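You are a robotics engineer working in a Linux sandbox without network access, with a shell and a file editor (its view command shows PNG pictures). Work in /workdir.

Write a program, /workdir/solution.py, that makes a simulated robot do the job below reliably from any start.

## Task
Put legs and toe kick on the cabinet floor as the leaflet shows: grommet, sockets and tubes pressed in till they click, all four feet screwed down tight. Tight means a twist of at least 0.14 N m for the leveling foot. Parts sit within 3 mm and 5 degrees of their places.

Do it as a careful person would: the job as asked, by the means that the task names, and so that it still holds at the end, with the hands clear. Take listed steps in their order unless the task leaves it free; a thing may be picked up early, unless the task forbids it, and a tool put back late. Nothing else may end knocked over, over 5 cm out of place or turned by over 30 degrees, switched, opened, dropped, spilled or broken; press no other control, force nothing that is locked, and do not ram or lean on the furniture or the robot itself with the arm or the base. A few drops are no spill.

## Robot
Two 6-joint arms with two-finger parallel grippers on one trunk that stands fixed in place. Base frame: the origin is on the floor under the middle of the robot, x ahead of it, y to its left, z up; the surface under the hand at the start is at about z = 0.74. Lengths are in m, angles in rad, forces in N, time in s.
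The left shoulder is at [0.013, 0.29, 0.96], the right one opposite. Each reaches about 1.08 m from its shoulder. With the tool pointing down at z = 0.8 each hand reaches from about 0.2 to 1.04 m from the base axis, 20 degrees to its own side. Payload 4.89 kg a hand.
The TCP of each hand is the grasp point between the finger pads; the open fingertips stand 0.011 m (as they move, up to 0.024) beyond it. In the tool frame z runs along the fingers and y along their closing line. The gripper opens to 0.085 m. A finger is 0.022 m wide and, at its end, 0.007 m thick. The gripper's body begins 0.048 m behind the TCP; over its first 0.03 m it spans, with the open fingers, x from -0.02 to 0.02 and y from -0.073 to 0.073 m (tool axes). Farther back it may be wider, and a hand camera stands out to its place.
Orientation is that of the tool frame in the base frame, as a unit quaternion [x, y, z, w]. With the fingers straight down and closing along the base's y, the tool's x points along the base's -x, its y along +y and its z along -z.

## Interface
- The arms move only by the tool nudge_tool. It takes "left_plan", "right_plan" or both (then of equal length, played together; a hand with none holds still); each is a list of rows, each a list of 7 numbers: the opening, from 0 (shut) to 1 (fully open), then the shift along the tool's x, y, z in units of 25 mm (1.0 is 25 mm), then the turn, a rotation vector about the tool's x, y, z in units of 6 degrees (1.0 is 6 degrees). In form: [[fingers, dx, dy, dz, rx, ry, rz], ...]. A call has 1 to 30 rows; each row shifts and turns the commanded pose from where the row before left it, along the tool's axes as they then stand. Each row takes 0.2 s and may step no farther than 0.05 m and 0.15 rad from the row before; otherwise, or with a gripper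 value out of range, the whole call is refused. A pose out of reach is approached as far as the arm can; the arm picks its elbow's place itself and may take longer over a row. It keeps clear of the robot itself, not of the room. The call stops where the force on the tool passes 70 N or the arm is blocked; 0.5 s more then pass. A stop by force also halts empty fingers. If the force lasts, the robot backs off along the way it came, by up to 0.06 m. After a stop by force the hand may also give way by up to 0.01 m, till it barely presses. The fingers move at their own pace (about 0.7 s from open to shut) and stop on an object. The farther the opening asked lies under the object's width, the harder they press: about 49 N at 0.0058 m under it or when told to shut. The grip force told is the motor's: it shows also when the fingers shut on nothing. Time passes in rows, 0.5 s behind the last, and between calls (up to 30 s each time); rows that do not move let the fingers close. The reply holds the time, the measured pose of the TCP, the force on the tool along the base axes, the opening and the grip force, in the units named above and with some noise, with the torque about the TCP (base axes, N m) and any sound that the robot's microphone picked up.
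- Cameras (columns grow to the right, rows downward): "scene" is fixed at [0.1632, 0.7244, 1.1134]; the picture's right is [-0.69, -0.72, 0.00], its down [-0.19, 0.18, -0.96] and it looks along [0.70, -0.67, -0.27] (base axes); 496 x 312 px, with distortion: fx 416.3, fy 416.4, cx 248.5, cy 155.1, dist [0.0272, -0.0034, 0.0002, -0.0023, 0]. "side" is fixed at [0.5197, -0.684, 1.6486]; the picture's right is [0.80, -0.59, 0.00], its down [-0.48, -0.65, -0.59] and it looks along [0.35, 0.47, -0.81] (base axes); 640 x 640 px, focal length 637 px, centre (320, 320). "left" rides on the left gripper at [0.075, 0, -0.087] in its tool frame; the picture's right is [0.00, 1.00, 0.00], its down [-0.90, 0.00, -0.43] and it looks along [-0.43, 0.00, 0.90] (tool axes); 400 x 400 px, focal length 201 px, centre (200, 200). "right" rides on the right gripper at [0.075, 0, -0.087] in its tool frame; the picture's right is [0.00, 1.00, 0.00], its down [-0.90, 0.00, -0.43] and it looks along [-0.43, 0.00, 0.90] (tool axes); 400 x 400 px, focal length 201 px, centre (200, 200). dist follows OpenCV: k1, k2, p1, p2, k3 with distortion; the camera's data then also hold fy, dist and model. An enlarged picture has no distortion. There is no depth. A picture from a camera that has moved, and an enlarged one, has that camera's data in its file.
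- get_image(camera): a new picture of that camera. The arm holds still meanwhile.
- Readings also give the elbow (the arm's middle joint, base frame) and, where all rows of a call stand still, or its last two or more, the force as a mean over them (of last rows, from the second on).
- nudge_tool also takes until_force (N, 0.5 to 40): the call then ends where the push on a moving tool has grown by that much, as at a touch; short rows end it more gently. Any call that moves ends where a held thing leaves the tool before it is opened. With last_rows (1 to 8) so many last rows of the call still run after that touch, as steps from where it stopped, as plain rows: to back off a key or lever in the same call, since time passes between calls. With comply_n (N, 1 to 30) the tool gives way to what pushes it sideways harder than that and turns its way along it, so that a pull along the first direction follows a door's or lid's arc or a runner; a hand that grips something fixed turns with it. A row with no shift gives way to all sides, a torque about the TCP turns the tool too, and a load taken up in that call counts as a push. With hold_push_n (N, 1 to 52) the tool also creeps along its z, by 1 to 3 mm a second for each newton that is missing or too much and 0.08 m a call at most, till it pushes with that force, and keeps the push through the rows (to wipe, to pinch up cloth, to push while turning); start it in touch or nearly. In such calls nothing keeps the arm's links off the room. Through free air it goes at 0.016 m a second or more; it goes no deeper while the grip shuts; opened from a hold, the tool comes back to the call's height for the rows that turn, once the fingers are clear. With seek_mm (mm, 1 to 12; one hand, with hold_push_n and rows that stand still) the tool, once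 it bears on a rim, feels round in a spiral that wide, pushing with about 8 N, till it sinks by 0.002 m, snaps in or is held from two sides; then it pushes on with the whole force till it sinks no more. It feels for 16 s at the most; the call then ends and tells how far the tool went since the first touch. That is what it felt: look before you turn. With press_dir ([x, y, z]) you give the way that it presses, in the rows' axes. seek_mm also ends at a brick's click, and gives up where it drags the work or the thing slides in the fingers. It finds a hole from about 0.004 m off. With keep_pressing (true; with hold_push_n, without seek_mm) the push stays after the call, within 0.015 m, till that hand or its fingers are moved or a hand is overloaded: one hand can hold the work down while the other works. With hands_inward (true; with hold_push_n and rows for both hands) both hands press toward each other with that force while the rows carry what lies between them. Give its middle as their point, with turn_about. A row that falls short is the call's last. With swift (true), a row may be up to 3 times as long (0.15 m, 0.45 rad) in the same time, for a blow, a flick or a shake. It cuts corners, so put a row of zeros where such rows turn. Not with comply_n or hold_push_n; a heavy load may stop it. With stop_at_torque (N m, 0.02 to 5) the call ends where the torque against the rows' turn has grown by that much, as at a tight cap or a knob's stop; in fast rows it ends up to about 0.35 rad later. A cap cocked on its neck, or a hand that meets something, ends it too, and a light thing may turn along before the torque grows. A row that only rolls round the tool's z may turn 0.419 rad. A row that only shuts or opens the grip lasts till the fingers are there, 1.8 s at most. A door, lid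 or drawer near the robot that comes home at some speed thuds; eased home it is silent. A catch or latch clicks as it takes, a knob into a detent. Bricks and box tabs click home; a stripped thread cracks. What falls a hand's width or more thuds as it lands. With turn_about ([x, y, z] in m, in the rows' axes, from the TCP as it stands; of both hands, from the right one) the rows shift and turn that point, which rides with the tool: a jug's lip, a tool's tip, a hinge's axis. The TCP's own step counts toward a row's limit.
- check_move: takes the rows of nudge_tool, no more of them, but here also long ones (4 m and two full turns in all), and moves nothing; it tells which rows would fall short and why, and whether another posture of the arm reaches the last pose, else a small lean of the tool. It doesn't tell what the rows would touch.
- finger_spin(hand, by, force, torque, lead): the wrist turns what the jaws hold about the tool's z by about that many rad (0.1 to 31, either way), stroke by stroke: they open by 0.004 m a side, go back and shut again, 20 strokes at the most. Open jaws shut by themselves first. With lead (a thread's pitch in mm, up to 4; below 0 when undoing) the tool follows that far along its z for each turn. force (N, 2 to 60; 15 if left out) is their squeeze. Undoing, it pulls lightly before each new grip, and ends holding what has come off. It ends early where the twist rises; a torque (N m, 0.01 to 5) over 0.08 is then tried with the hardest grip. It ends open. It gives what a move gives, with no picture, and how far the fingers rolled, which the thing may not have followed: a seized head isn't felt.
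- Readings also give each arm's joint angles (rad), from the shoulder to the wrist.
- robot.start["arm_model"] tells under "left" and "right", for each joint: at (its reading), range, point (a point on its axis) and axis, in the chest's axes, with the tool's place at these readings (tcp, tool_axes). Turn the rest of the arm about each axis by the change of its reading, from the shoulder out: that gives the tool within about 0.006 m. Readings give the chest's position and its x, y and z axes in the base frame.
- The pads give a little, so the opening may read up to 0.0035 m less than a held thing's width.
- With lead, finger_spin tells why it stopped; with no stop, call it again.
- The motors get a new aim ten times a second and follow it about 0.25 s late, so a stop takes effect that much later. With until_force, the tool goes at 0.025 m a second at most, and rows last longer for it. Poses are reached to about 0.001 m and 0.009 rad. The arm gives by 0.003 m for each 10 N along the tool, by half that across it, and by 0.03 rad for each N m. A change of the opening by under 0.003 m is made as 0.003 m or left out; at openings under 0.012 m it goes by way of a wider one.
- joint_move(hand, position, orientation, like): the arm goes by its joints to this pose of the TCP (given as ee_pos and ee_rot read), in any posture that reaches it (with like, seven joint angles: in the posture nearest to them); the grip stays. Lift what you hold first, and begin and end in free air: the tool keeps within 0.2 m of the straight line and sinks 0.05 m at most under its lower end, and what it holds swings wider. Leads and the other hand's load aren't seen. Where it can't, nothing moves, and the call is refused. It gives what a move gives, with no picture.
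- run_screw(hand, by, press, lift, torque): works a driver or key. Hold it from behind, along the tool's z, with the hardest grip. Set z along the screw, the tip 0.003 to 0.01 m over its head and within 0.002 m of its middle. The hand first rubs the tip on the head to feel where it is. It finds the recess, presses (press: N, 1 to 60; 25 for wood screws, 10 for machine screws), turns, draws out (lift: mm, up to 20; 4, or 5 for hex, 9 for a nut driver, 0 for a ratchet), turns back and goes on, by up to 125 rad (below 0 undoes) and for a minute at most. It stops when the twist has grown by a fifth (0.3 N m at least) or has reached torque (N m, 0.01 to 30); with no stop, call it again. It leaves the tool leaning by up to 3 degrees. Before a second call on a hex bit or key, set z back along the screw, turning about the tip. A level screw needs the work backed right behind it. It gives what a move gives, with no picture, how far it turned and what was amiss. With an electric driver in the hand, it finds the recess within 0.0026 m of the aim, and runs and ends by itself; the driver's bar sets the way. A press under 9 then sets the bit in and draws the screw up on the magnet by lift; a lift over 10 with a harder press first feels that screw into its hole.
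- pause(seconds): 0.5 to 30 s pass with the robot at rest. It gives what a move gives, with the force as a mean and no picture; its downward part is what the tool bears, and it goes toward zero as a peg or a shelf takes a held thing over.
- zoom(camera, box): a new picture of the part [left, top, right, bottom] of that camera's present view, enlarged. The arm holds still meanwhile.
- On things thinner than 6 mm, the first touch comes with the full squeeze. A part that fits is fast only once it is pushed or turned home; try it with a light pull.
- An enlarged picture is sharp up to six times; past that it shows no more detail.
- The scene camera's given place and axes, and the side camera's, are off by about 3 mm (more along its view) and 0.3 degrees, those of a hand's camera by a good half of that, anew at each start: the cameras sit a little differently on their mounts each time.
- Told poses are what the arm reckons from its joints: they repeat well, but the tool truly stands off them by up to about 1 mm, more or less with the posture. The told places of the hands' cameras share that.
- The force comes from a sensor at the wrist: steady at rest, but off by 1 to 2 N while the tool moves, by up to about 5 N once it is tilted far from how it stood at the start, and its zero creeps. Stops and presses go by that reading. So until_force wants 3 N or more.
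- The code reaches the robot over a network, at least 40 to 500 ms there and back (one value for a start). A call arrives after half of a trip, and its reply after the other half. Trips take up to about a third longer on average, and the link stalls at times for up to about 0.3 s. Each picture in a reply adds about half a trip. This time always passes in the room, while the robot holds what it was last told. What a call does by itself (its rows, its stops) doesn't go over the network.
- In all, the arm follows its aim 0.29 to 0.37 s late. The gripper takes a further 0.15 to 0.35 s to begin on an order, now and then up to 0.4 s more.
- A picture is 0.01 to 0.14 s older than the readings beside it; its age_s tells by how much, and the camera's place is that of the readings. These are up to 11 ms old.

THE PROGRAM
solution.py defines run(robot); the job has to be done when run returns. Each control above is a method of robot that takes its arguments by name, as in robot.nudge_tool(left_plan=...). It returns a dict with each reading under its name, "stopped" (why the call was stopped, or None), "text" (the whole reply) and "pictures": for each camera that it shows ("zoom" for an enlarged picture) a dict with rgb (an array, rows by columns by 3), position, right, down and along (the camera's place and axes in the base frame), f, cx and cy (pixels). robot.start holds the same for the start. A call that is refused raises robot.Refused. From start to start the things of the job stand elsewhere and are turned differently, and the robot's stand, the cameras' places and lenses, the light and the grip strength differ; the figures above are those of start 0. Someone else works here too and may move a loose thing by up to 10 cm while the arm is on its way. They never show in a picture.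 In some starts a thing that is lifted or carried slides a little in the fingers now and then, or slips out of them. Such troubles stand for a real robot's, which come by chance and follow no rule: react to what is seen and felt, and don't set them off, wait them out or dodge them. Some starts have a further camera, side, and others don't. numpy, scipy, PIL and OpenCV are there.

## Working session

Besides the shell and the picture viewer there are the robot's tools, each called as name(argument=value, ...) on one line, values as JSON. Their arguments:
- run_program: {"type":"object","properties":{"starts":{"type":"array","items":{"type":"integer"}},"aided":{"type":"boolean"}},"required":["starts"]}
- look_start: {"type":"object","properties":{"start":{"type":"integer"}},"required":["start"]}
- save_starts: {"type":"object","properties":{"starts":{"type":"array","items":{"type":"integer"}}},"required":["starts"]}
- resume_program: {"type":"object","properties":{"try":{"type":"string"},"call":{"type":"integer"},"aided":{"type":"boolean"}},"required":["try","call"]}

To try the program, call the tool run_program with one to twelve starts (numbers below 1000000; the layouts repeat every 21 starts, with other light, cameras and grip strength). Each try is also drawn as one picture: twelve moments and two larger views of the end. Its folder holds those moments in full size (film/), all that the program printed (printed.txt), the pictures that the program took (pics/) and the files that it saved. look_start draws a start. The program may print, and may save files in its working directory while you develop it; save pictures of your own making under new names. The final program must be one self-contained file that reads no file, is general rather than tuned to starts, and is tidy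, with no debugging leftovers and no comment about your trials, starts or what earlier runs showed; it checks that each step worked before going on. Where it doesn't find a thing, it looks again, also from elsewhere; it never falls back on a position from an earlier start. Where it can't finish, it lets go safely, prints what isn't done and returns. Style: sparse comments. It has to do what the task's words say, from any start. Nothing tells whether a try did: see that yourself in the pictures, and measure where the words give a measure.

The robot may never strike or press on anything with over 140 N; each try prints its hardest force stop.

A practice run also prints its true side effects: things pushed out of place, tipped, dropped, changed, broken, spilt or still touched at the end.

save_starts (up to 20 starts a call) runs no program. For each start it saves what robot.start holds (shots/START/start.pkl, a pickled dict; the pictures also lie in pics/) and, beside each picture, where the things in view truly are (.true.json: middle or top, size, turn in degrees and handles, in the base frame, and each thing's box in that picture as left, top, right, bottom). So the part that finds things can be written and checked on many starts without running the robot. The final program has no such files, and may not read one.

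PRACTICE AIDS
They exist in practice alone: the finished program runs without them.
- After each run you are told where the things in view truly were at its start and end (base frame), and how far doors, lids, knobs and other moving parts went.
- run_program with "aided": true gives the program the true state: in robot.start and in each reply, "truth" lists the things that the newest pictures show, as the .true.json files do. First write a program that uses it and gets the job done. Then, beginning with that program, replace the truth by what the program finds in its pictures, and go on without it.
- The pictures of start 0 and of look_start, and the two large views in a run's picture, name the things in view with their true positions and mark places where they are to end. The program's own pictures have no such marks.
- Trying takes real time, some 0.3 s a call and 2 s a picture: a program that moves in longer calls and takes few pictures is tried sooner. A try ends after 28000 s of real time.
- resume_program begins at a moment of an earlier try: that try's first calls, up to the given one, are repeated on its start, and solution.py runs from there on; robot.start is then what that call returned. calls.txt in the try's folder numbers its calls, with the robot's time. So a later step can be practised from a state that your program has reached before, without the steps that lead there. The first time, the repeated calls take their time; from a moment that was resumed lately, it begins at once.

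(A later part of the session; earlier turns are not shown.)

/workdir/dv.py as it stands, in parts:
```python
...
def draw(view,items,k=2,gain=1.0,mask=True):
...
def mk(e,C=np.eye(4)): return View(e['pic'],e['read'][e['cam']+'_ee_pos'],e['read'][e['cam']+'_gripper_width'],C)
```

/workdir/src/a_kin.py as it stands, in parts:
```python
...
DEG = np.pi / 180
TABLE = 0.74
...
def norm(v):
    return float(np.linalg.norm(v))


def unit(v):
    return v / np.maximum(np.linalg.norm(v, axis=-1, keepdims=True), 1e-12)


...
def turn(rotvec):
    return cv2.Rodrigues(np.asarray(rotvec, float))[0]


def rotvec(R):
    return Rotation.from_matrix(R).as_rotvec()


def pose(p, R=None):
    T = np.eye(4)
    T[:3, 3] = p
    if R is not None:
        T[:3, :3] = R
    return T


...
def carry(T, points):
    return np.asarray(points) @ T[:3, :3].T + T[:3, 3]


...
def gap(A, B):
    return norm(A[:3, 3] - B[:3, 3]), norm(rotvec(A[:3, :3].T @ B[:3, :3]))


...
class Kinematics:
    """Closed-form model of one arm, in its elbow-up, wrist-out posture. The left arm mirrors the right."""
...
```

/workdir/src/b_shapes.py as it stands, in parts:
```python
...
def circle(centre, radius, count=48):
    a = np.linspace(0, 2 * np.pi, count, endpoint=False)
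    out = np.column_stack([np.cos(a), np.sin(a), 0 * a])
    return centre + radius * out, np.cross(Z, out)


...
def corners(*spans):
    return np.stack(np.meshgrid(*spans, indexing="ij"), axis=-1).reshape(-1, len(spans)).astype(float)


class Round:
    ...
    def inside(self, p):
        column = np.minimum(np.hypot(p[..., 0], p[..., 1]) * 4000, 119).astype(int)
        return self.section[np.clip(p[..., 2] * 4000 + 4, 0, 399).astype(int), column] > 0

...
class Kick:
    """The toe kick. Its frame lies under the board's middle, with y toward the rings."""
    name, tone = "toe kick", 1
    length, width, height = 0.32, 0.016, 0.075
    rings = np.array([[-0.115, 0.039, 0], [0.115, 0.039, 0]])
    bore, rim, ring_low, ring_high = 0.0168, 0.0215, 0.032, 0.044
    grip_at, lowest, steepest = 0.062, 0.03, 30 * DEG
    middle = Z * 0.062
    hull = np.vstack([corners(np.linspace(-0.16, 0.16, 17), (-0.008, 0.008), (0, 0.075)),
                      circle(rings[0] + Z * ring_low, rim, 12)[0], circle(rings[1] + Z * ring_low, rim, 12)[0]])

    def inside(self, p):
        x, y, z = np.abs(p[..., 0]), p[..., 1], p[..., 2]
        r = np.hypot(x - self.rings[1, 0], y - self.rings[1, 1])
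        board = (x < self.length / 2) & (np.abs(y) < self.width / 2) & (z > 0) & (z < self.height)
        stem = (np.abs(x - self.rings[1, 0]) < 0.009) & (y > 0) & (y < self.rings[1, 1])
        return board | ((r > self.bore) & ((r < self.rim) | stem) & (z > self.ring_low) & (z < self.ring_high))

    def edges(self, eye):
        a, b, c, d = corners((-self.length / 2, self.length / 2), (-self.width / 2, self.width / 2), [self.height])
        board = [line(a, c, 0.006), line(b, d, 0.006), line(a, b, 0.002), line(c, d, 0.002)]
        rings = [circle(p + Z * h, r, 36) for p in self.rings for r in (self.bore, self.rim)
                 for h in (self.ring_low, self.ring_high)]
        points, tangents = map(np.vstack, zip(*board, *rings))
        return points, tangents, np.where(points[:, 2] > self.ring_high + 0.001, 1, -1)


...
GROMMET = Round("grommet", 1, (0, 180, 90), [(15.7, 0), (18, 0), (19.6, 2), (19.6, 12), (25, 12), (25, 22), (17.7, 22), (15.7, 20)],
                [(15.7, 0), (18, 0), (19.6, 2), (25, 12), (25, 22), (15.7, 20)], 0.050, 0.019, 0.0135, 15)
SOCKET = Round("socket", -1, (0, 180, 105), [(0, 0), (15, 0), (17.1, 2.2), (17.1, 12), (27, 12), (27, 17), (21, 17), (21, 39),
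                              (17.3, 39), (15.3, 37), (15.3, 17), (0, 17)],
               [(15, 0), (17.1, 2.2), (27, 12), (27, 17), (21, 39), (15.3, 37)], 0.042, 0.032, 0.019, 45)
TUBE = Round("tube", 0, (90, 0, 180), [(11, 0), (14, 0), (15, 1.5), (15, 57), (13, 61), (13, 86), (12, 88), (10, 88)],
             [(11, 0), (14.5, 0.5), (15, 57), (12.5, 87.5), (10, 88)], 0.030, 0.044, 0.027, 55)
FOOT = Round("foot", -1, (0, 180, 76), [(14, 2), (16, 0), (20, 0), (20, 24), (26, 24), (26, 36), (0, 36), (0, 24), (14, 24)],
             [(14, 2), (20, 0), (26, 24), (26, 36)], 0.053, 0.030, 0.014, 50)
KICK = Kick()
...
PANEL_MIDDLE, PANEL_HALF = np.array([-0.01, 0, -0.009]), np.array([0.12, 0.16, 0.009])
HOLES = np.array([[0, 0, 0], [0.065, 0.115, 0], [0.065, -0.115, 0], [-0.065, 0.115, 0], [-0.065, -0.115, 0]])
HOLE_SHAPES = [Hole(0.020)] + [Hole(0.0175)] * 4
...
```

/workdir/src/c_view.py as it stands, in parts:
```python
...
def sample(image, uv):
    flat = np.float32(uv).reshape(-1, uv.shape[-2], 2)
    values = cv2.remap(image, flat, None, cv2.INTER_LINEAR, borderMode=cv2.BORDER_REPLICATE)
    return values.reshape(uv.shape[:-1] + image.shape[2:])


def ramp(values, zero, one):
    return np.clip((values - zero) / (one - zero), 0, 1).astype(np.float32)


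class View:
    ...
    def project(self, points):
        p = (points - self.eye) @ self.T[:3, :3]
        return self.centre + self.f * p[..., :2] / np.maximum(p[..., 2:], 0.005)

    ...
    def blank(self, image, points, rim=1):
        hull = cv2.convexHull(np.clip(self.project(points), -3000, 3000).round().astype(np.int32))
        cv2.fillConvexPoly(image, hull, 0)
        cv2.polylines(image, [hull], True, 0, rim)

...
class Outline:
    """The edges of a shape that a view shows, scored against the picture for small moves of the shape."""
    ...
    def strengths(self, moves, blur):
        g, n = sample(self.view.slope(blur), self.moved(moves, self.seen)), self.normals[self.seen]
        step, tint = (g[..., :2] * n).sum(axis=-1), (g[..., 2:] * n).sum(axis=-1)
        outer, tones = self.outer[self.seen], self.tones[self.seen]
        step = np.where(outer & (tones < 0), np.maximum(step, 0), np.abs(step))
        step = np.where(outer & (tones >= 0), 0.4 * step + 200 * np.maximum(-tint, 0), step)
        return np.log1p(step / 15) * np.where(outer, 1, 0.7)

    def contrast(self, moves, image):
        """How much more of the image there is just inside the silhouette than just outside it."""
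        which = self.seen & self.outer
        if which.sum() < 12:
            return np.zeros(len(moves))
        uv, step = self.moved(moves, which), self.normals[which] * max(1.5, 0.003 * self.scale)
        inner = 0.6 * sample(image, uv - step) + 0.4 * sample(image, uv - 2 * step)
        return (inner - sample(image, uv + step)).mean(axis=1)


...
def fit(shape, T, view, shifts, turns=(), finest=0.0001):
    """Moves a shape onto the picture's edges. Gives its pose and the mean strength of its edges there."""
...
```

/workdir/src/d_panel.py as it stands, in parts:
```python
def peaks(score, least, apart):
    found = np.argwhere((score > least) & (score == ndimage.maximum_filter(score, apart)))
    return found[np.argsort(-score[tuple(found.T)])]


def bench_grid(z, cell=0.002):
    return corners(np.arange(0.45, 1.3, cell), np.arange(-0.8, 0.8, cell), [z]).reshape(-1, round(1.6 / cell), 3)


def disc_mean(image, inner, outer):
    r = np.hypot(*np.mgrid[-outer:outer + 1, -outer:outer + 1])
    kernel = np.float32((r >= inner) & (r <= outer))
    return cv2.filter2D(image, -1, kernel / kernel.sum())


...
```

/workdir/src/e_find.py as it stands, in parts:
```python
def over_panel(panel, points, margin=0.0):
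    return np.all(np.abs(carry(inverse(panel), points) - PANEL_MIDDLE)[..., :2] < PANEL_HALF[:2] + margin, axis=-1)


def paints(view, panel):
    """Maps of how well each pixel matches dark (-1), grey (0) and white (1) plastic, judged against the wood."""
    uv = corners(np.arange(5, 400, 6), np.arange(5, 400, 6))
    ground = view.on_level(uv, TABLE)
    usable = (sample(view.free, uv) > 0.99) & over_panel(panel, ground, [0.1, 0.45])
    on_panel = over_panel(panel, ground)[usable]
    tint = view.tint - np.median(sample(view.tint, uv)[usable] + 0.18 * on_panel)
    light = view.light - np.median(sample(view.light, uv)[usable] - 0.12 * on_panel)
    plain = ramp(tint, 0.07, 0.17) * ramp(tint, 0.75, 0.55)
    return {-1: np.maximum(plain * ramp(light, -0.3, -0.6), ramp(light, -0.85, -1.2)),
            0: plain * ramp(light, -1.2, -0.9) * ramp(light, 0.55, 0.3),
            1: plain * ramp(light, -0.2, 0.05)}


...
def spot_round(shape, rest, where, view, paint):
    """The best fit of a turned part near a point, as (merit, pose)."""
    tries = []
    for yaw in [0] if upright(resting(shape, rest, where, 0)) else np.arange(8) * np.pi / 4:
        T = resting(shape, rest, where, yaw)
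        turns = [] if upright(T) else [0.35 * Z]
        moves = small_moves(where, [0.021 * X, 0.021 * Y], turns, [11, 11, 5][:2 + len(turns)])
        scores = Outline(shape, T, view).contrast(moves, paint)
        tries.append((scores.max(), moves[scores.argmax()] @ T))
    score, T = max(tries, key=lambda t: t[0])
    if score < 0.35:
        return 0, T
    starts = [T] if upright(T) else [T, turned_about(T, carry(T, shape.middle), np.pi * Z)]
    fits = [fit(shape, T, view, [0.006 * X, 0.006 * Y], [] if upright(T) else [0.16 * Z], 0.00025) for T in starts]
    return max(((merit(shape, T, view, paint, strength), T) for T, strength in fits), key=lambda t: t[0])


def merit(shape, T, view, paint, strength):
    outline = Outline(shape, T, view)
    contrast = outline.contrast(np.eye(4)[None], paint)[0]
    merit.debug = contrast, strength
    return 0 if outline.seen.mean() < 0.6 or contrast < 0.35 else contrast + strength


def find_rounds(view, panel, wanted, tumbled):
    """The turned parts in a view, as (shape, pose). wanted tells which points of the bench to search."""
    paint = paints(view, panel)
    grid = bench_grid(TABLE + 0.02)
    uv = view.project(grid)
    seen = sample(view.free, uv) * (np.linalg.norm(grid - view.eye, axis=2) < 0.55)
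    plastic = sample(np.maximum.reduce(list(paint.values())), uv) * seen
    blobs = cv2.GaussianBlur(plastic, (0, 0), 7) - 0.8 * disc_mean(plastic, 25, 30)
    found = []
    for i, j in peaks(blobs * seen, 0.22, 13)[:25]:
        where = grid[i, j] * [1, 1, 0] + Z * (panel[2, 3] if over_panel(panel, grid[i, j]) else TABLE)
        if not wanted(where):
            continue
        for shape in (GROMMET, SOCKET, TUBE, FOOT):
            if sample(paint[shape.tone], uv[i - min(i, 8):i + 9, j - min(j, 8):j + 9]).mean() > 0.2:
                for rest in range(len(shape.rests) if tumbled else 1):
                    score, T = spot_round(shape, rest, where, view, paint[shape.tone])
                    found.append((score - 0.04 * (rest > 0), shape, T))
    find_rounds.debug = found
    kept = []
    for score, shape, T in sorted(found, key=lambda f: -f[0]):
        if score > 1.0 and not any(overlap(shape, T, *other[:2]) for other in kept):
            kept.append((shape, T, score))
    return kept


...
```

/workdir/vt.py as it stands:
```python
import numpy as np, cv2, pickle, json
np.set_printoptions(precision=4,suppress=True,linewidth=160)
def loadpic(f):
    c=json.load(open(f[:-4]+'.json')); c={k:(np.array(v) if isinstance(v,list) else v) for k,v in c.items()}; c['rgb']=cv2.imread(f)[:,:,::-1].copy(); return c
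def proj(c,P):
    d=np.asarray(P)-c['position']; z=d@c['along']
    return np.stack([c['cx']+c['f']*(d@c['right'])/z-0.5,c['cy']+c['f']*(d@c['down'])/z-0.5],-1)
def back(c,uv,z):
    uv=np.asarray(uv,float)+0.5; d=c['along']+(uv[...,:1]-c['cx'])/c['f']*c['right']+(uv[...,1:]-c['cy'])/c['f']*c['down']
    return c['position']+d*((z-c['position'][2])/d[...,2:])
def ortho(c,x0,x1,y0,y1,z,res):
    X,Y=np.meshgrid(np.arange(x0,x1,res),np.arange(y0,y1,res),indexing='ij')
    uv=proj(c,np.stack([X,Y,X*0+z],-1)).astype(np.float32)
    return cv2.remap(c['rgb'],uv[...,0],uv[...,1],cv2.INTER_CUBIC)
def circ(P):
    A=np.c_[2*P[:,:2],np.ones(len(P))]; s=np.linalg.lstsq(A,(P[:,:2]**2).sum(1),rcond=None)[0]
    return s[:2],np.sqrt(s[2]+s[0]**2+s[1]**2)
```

```bash
cd /workdir; cat > t3.py <<'E'
from dv import *
import time,sys
CAL=pickle.load(open('cal.pkl','rb'))
NAME={'pipe grommet':GROMMET,'leg socket':SOCKET,'leg tube':TUBE,'leveling foot':FOOT}
res=[]
for s in eval(sys.argv[1]):
    L=pickle.load(open(f'runs/009_start{s}/log.pkl','rb'))
    TR={tuple(t['centre']):t for e in L['log'] for t in e['truth'] if t['name'] in NAME}.values()
    for i in (0,1,2,3,4,5,6,9,10,11,12,13):
        e=L['log'][i]; C,P=CAL[s,e['cam']]; v=mk(e,C)
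        F=find_rounds(v,P,lambda p:True,False); pt=paints(v,P)
        for sc,sh,T in find_rounds.debug:
            if sc<1: continue
            m=carry(T,sh.middle); t=min(TR,key=lambda t:norm(m[:2]-t['centre'][:2])); d=norm(m[:2]-t['centre'][:2])
            ok=1 if NAME[t['name']] is sh and d<0.004 else (2 if d<0.012 and NAME[t['name']].tone==sh.tone and NAME[t['name']] is not sh else (3 if d<0.04 else 0))
            o=Outline(sh,T,v); w=o.seen&o.outer; uv=v.project(o.points[w]); st=o.normals[w]*max(1.5,0.003*o.scale)
            inner=0.6*sample(pt[sh.tone],uv-st)+0.4*sample(pt[sh.tone],uv-2*st); c=inner-sample(pt[sh.tone],uv+st)
            core=sample(pt[sh.tone],v.project(carry(T,np.linspace(0.1,0.9,9)[:,None]*2*sh.middle))).mean()
            h=np.median(sample(v.light,v.project(carry(T,circle(Z*sh.height,0.0185,24)[0])))-sample(v.light,v.project(carry(T,circle(Z*sh.height,0.011,24)[0]))))
            stn=o.strengths(np.eye(4)[None],0.7)[0]
            res.append((sh.name,ok,sc,c.mean(),np.percentile(c,25),inner.mean(),core,h,stn.mean(),np.percentile(stn,25),s,i,*m))
pickle.dump(res,open(sys.argv[2],'wb'))
E
python3 t3.py 2,3,4,5,7 r1.pkl & python3 t3.py 9,10,13,16,18 r2.pkl; wait; python3 - <<'E'
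import pickle,numpy as np
np.set_printoptions(precision=2,suppress=True,linewidth=200)
R=pickle.load(open('/workdir/r1.pkl','rb'))+pickle.load(open('/workdir/r2.pkl','rb'))
for nm in ('grommet','socket','tube','foot'):
    for ok in (1,2,0):
        r=np.array([x[2:10] for x in R if x[0]==nm and x[1]==ok])
        if len(r): print(nm,ok,len(r),*[f"{k}{np.percentile(r[:,j],[0,5,50] if ok==1 else [50,95,100])}" for j,k in enumerate('sc c c25 inner core h st st25'.split())])
    r=np.array([x[7] for x in R if x[0]==nm and x[1]==1]); print('   h',np.percentile(r,[0,5,50,95,100]))
    r=np.array([x[7] for x in R if x[0]==nm and x[1]==2]); 
    if len(r): print('   h2',np.percentile(r,[0,5,50,95,100]))
E
```

```text
grommet 1 23 sc[1.92 2.09 2.47] c[0.72 0.82 0.91] c25[0.6  0.71 0.97] inner[0.81 0.85 0.93] core[0. 0. 0.] h[0.25 0.27 0.58] st[1.21 1.27 1.56] st25[0.83 0.96 1.28]
grommet 0 23 sc[1.11 1.41 1.47] c[0.43 0.58 0.58] c25[0.   0.13 0.22] inner[0.87 0.99 1.  ] core[1. 1. 1.] h[-0.01  0.02  0.13] st[0.72 0.86 0.89] st25[0.2  0.5  0.52]
   h [0.25 0.27 0.58 1.08 1.22]
socket 1 162 sc[1.24 1.34 1.69] c[0.41 0.52 0.74] c25[0.   0.32 0.66] inner[0.41 0.53 0.8 ] core[0.27 0.77 1.  ] h[0.27 0.7  0.98] st[0.6  0.73 0.93] st25[0.31 0.42 0.66]
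socket 2 82 sc[1.28 1.52 1.67] c[0.62 0.98 1.  ] c25[0.39 1.   1.  ] inner[0.7  0.98 1.  ] core[1. 1. 1.] h[0.   0.03 0.18] st[0.62 0.78 0.8 ] st25[0.04 0.09 0.11]
socket 0 2 sc[1.3  1.38 1.39] c[0.44 0.45 0.45] c25[0.08 0.11 0.12] inner[0.52 0.58 0.59] core[0.47 0.58 0.59] h[0.02 0.1  0.11] st[0.86 0.93 0.94] st25[0.39 0.44 0.44]
   h [0.27 0.7  0.98 1.7  2.1 ]
   h2 [-0.01 -0.01  0.    0.03  0.18]
tube 1 123 sc[1.47 1.65 2.02] c[0.53 0.65 0.9 ] c25[0.   0.32 0.91] inner[0.58 0.79 0.93] core[0.64 0.89 1.  ] h[-0.14 -0.05  0.11] st[0.84 0.92 1.12] st25[0.4  0.55 0.87]
tube 0 243 sc[1.21 1.62 2.04] c[0.47 0.69 0.8 ] c25[0.04 0.49 0.86] inner[0.83 0.96 1.  ] core[0.89 1.   1.  ] h[-0.02  0.04  0.31] st[0.73 1.07 1.34] st25[0.14 0.55 1.09]
   h [-0.14 -0.05  0.11  0.37  0.57]
foot 1 93 sc[1.16 1.56 1.94] c[0.37 0.45 0.69] c25[0.   0.25 0.55] inner[0.37 0.45 0.71] core[0.25 0.57 1.  ] h[-0.03 -0.01 -0.  ] st[0.7  0.97 1.22] st25[0.06 0.48 0.77]
foot 2 145 sc[1.41 2.06 2.52] c[0.52 0.84 0.91] c25[0.19 0.76 0.87] inner[0.6  0.86 0.91] core[0.99 1.   1.  ] h[0.14 0.61 0.94] st[0.87 1.26 1.73] st25[0.51 1.06 1.53]
foot 0 6 sc[1.05 1.22 1.25] c[0.46 0.54 0.55] c25[0.06 0.1  0.1 ] inner[0.67 0.81 0.82] core[0.94 1.   1.  ] h[0.05 0.15 0.15] st[0.62 0.75 0.75] st25[0.09 0.27 0.3 ]
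   h [-0.03 -0.01 -0.    0.01  0.01]
   h2 [-0.96 -0.41  0.14  0.61  0.94]
```

```bash
cd /workdir; python3 - <<'E'
from vt import *
c=loadpic('start0/pics/000_side.png')
a,b=back(c,[287,222],0.74),back(c,[434,311],0.74); print(a,b,np.linalg.norm(a-b))
u=(b-a)/np.linalg.norm(b-a)
for uv,p in (([339,46],a),([524,160],b)):
    d=back(c,uv,0.74)-c['position']; t=((p-c['position'])@u)/(d@u); q=c['position']+t*d; print(q,q-p,np.degrees(np.arctan2(np.linalg.norm((q-p)[:2]),q[2]-0.74)))
print(back(c,[500,262],0.74),back(c,[266,95],0.74))
E
python3 - <<'E'
s=open('/workdir/src/e_find.py').read()
s=s.replace("ramp(light, -0.3, -0.6)","ramp(light, -0.22, -0.5)")
a=s.index("def merit("); b=s.index("def find_rounds(")
s=s[:a]+'''def merit(shape, T, view, paint, strength):
    """How well a fitted part explains the picture: its colour all round, its edges, and an open or shut end."""
    outline = Outline(shape, T, view)
    contrasts = outline.contrasts(np.eye(4)[None], paint)
    if outline.seen.mean() < 0.6 or contrasts.mean() < 0.4:
        return 0
    score = (contrasts.mean() + np.percentile(contrasts, 25)) / 2 + strength
    facing = unit(view.eye - T[:3, 3]) @ T[:3, 2]
    if shape.tone < 0 and abs(facing) > 0.5:
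        height = shape.height * (facing > 0)
        rim, core = [sample(view.light, view.project(carry(T, circle(Z * height, r, 24)[0])))
                     for r in (0.0185 if facing > 0 else 0.014, 0.011 if facing > 0 else 0.007)]
        hollow = ramp(np.median(np.abs(rim - core)), 0.05, 0.25)
        score -= abs(hollow - (not shape.inside(Z * abs(height - 0.003))))
    return score


'''+s[b:]
s=s.replace("Outline(shape, T, view).contrast(moves, paint)","Outline(shape, T, view).contrasts(moves, paint).mean(axis=1)")
s=s.replace("def find_rounds(view, panel, wanted, tumbled):","def find_rounds(view, panel, screens, wanted, tumbled):")
s=s.replace('''    seen = sample(view.free, uv) * (np.linalg.norm(grid - view.eye, axis=2) < 0.55)
''','''    open_view = view.free.copy()
    for points in screens:
        view.blank(open_view, points, 5)
    seen = sample(open_view, uv) * (np.linalg.norm(grid - view.eye, axis=2) < 0.55)
''')
s=s.replace("if score > 1.0 and not","if score > 1.15 and not")
s+='''

def find_kick(view, panel):
    """The toe kick standing in its rest, from its dark rings and white top edge, as (merit, pose)."""
    paint = paints(view, panel)
    grid = bench_grid(TABLE + KICK.rest_height + KICK.ring_high)
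    light = sample(view.light, view.project(grid))
    rings = peaks(disc_mean(light, 0, 5) + disc_mean(light, 14, 16) - 2 * disc_mean(light, 8, 10), 0.4, 15)[:12]
    if not len(rings):
        return 0, None
    frames = np.array([pose(grid[i, j], turn(Z * yaw)) @ pose(-ring - Z * KICK.ring_high)
                       for i, j in rings for ring in KICK.rings for yaw in np.arange(0, 360, 2) * DEG])

    def mean(image, points):
        uv = view.project(points @ frames[:, :3, :3].transpose(0, 2, 1) + frames[:, None, :3, 3])
        free = sample(view.free, uv)
        return (sample(image, uv) * free).sum(axis=1) / np.maximum(free.sum(axis=1), 0.7 * len(points))

    def band(radius):
        return np.vstack([circle(ring + Z * KICK.ring_high, radius, 12)[0] for ring in KICK.rings])

    dark = ramp(view.light - ndimage.grey_closing(view.light, 15), -0.15, -0.5)
    scores = (mean(paint[1], corners(np.linspace(-0.15, 0.15, 15), (-0.004, 0.004), [KICK.height]))
              + mean(dark, band(0.019)) - mean(dark, band(0.005)))
    if scores.max() < 1.3:
        return 0, None
    T, strength = fit(KICK, frames[scores.argmax()], view, [0.006 * X, 0.006 * Y], [0.04 * Z], 0.0002)
    return scores.max() + strength, T


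def find_leaflet(views, panel):
    """The frame of the leaflet's lower edge: x away from the panel, y along the edge."""
    grid = bench_grid(TABLE, 0.004)
    whites, weights = 0, 1e-6
    for view in views:
        uv = view.project(grid)
        weight = sample(view.free, uv) / np.linalg.norm(grid - view.eye, axis=2) ** 2
        paint = paints(view, panel)
        whites, weights = whites + weight * sample(np.maximum(paint[0], paint[1]), uv), weights + weight
    white = np.float32(whites / weights)
    offsets = corners(np.arange(-60, 61), np.arange(-60, 61), [0]).reshape(121, 121, 3) * 0.004
    behind = over_panel(panel, grid, [0.22, 0.2]) & ~over_panel(panel, grid)
    tries = []
    for yaw in np.arange(-45, 46, 1.5) * DEG:
        x, y, _ = np.moveaxis(offsets @ turn(Z * yaw), -1, 0)
        kernel = np.float32(np.sign(x) * ramp(np.abs(x), 0.012, 0.008) * (np.abs(y) < LEAFLET_HALF[1]))
        score = cv2.filter2D(white, -1, kernel * 2 / np.abs(kernel).sum()) * behind
        tries.append((score.max(), pose(grid.reshape(-1, 3)[score.argmax()], turn(Z * yaw))))
    return max(tries, key=lambda t: t[0])
'''
open('/workdir/src/e_find.py','w').write(s)
s=open('/workdir/src/c_view.py').read()
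s=s.replace("def contrast(","def contrasts(").replace("return np.zeros(len(moves))","return np.zeros((len(moves), 1))").replace("return (inner - sample(image, uv + step)).mean(axis=1)","return inner - sample(image, uv + step)")
open('/workdir/src/c_view.py','w').write(s)
s=open('/workdir/src/b_shapes.py').read()
s=s.replace("length, width, height = 0.32, 0.016, 0.075","length, width, height, rest_height = 0.32, 0.016, 0.075, 0.008")
s=s.replace("HOLES = np","LEAFLET_HALF, LEAFLET_LEAN = np.array([0.004, 0.195, 0.14]), 18 * DEG\nHOLES = np",1)
open('/workdir/src/b_shapes.py','w').write(s)
E
cat > t4.py <<'E'
from dv import *
import time,sys
CAL=pickle.load(open('cal.pkl','rb'))
ims=[];LF={}
for s in (2,3,4,5,7,9,10,13,16,18):
    L=pickle.load(open(f'runs/009_start{s}/log.pkl','rb'))
    t=[t for e in L['log'] for t in e['truth'] if 'kick' in t['name']][0]
    K=pose(t['centre'],turn(Z*t['yaw']*DEG))@pose([0,-0.026,-0.037])
    V=[mk(e,CAL[s,e['cam']][0]) for e in L['log']]; P=CAL[s,'left'][1]
    o=[];t0=time.time()
    for i,v in enumerate(V[:12]):
        sc,T=find_kick(v,P)
        if T is not None: o.append(f"{i}:{sc:.1f}/{gap(T,K)[0]*1000:.0f}/{gap(T,K)[1]/DEG:.0f}")
    t1=time.time(); sc,F=find_leaflet(V,P); LF[s]=F,K
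    print(s,*o,'| leaflet',round(sc,2),F[:2,3].round(3),round(rotvec(F[:3,:3])[2]/DEG),round(t1-t0,1),round(time.time()-t1,1))
    v=V[16]; im=draw(v,[],1)
    Q=carry(F@pose([0,0,0],turn(Y*LEAFLET_LEAN)),np.array([[0,-.195,0],[0,.195,0],[0,.195,.28],[0,-.195,.28]]))
    cv2.polylines(im,[v.project(Q).round().astype(np.int32)],True,(0,0,255)); ims.append(im)
grid(ims,5); pickle.dump(LF,open('lf.pkl','wb'))
E
python3 t4.py
```

```text
[0.9987 0.0731 0.74  ] [ 1.0839 -0.2623  0.74  ] 0.346100599192111
[1.1479 0.111  1.0416] [0.1492 0.0379 0.3016] 27.03298970619833
[ 1.3009 -0.2072  0.9344] [0.217  0.0551 0.1944] 49.03252034513697
[ 1.2618 -0.2509  0.74  ] [1.1957 0.4443 0.74  ]
2 2:2.5/0/0 | leaflet 0.69 [0.634 0.356] 0 1.4 0.4
3 3:3.0/1/1 | leaflet 0.69 [ 1.054 -0.12 ] 2 1.4 0.4
4 2:2.3/9/5 8:1.9/452/156 | leaflet 0.77 [ 1.038 -0.14 ] -4 1.4 0.3
5 2:1.8/242/112 3:3.2/2/0 9:2.5/1/1 | leaflet 0.78 [0.634 0.308] 0 1.6 0.4
7 0:2.9/1/1 | leaflet 0.74 [0.586 0.308] 0 1.4 0.4
9 0:3.0/1/0 2:2.1/24/11 10:1.9/511/64 | leaflet 0.79 [ 1.038 -0.072] -7 1.6 0.4
10 3:3.1/0/0 8:1.9/384/52 | leaflet 0.74 [ 0.998 -0.168] 4 1.5 0.3
13 0:2.1/5/3 3:3.3/1/0 6:1.9/52/180 8:1.9/510/90 | leaflet 0.81 [ 1.078 -0.02 ] -3 1.6 0.4
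16 0:2.5/1/0 2:1.8/32/20 3:2.8/1/0 | leaflet 0.81 [1.034 0.04 ] 0 1.6 0.4
18 0:2.8/0/1 2:2.6/1/0 6:2.0/48/179 8:1.7/553/23 | leaflet 0.79 [1.07  0.092] 0 1.6 0.4
```

View /workdir/view/a.png

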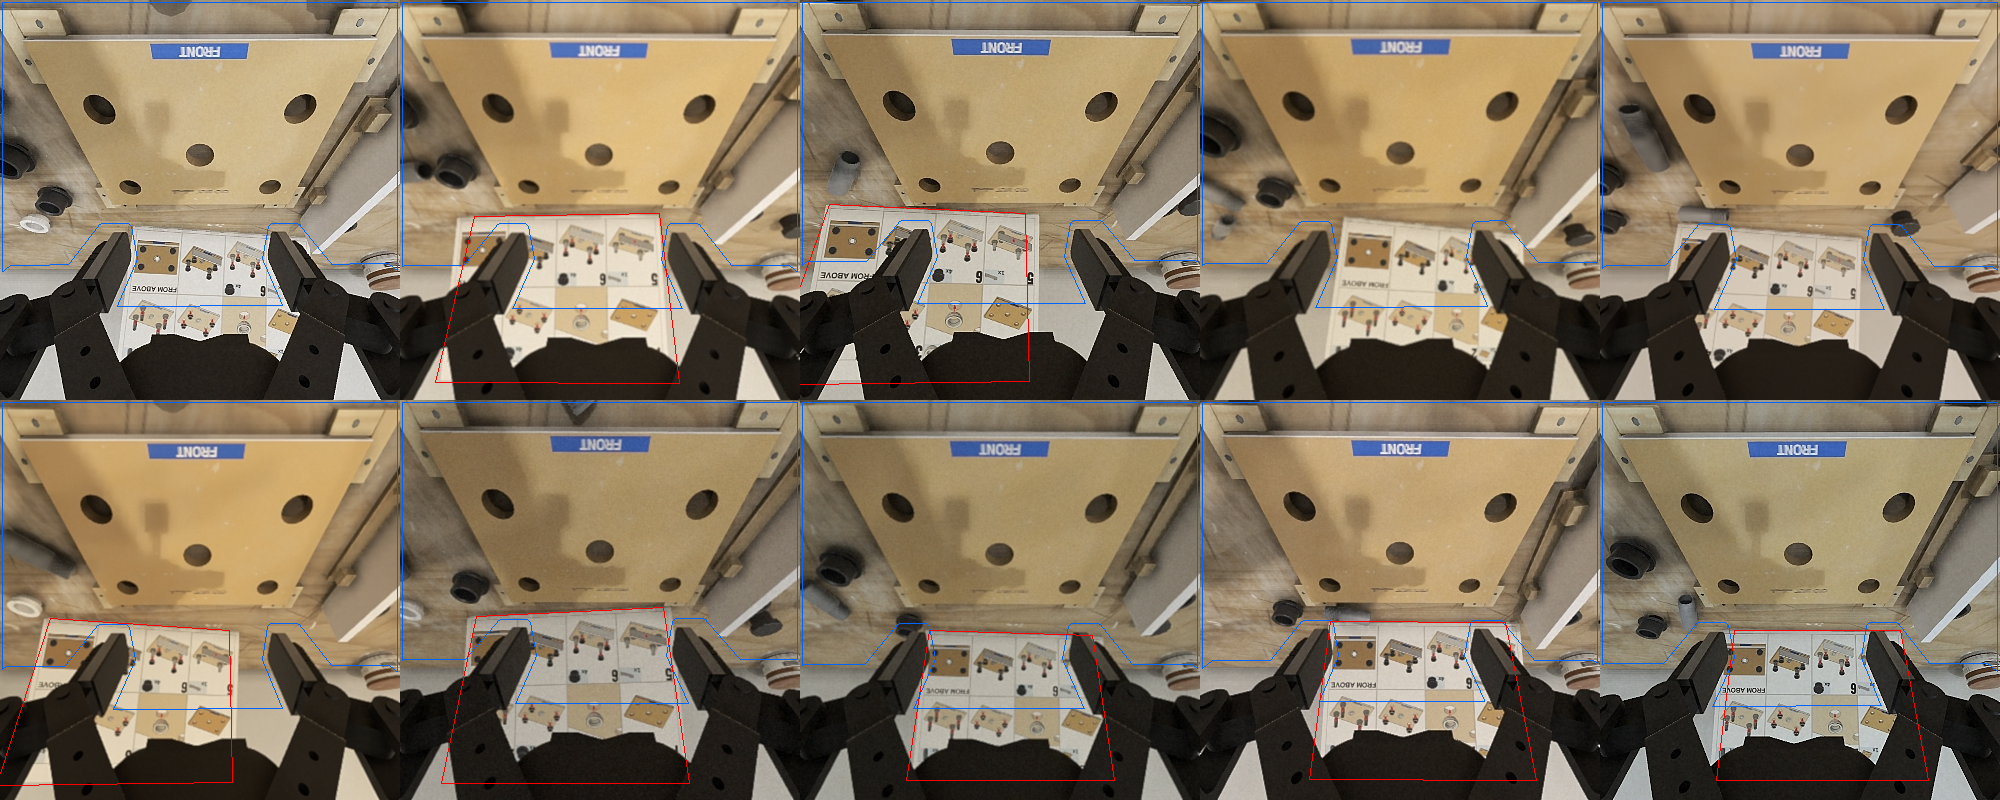

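```bash
cd /workdir; python3 - <<'E'
s=open('/workdir/src/e_find.py').read()
s=s.replace("    behind = over_panel(panel, grid, [0.22, 0.2]) & ~over_panel(panel, grid)\n","    behind = over_panel(panel, grid - 0.23 * panel[:3, 0], [0, 0.1])\n")
open('/workdir/src/e_find.py','w').write(s)
s=open('/workdir/src/b_shapes.py').read()
s=s.replace("np.array([0.004, 0.195, 0.14]), 18 * DEG","np.array([0.004, 0.21, 0.15]), 20 * DEG")
open('/workdir/src/b_shapes.py','w').write(s)
s=open('t4.py').read().replace('.195','.21').replace('.28]','.297]').replace("v=V[16]","v=V[10]").replace("enumerate(V[:12])","enumerate(V[:0])")
open('t4.py','w').write(s)
E
python3 t4.py; python3 - <<'E'
from dv import *
L=pickle.load(open(f'runs/009_start5/log.pkl','rb'))
k=Kinematics(L['model']['right'],np.array(L['chest'])); print(k.low,k.high,k.base,k.upper,k.fore,k.offset,k.wrist,k.tool)
from vt import loadpic,proj,back
LF=pickle.load(open('lf.pkl','rb')); ims=[]
for s in LF:
    try: c=loadpic(glob.glob(f'shots/{s}/pics/*side.png')[0])
    except IndexError: continue
    im=c['rgb'][:,:,::-1].copy()
    for lean,col in ((20,(0,0,255)),(30,(255,0,0))):
        Q=carry(LF[s][0]@pose([0,0,0],turn(Y*lean*DEG)),np.array([[0,-.21,0],[0,.21,0],[0,.21,.297],[0,-.21,.297]]))
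        cv2.polylines(im,[proj(c,Q).round().astype(np.int32)],True,col)
    ims.append(im[:400])
grid(ims[:6],3,'view/b.png')
E
```

```text
2 | leaflet 0.57 [1.122 0.056] -7 0.0 0.4
3 | leaflet 0.68 [ 1.054 -0.132] 2 0.0 0.4
4 | leaflet 0.75 [ 1.038 -0.136] -4 0.0 0.4
5 | leaflet 0.76 [1.102 0.032] -11 0.0 0.4
7 | leaflet 0.68 [ 1.066 -0.056] -7 0.0 0.3
9 | leaflet 0.78 [ 1.038 -0.072] -7 0.0 0.3
10 | leaflet 0.74 [ 0.998 -0.168] 4 0.0 0.3
13 | leaflet 0.8 [ 1.078 -0.016] -3 0.0 0.3
16 | leaflet 0.81 [1.034 0.052] 0 0.0 0.3
18 | leaflet 0.76 [1.07 0.08] 0 0.0 0.4
[-2.8871 -1.5781  0.1149 -1.0719  0.4    -2.9743] [2.8871 1.8748 2.7823 4.6848 2.7416 2.9743] [ 0.0602 -0.4201  0.96  ] 0.4250034406364129 0.3920362260853232 0.13396623999999996 0.09999584999999998 0.24210131999999998
```

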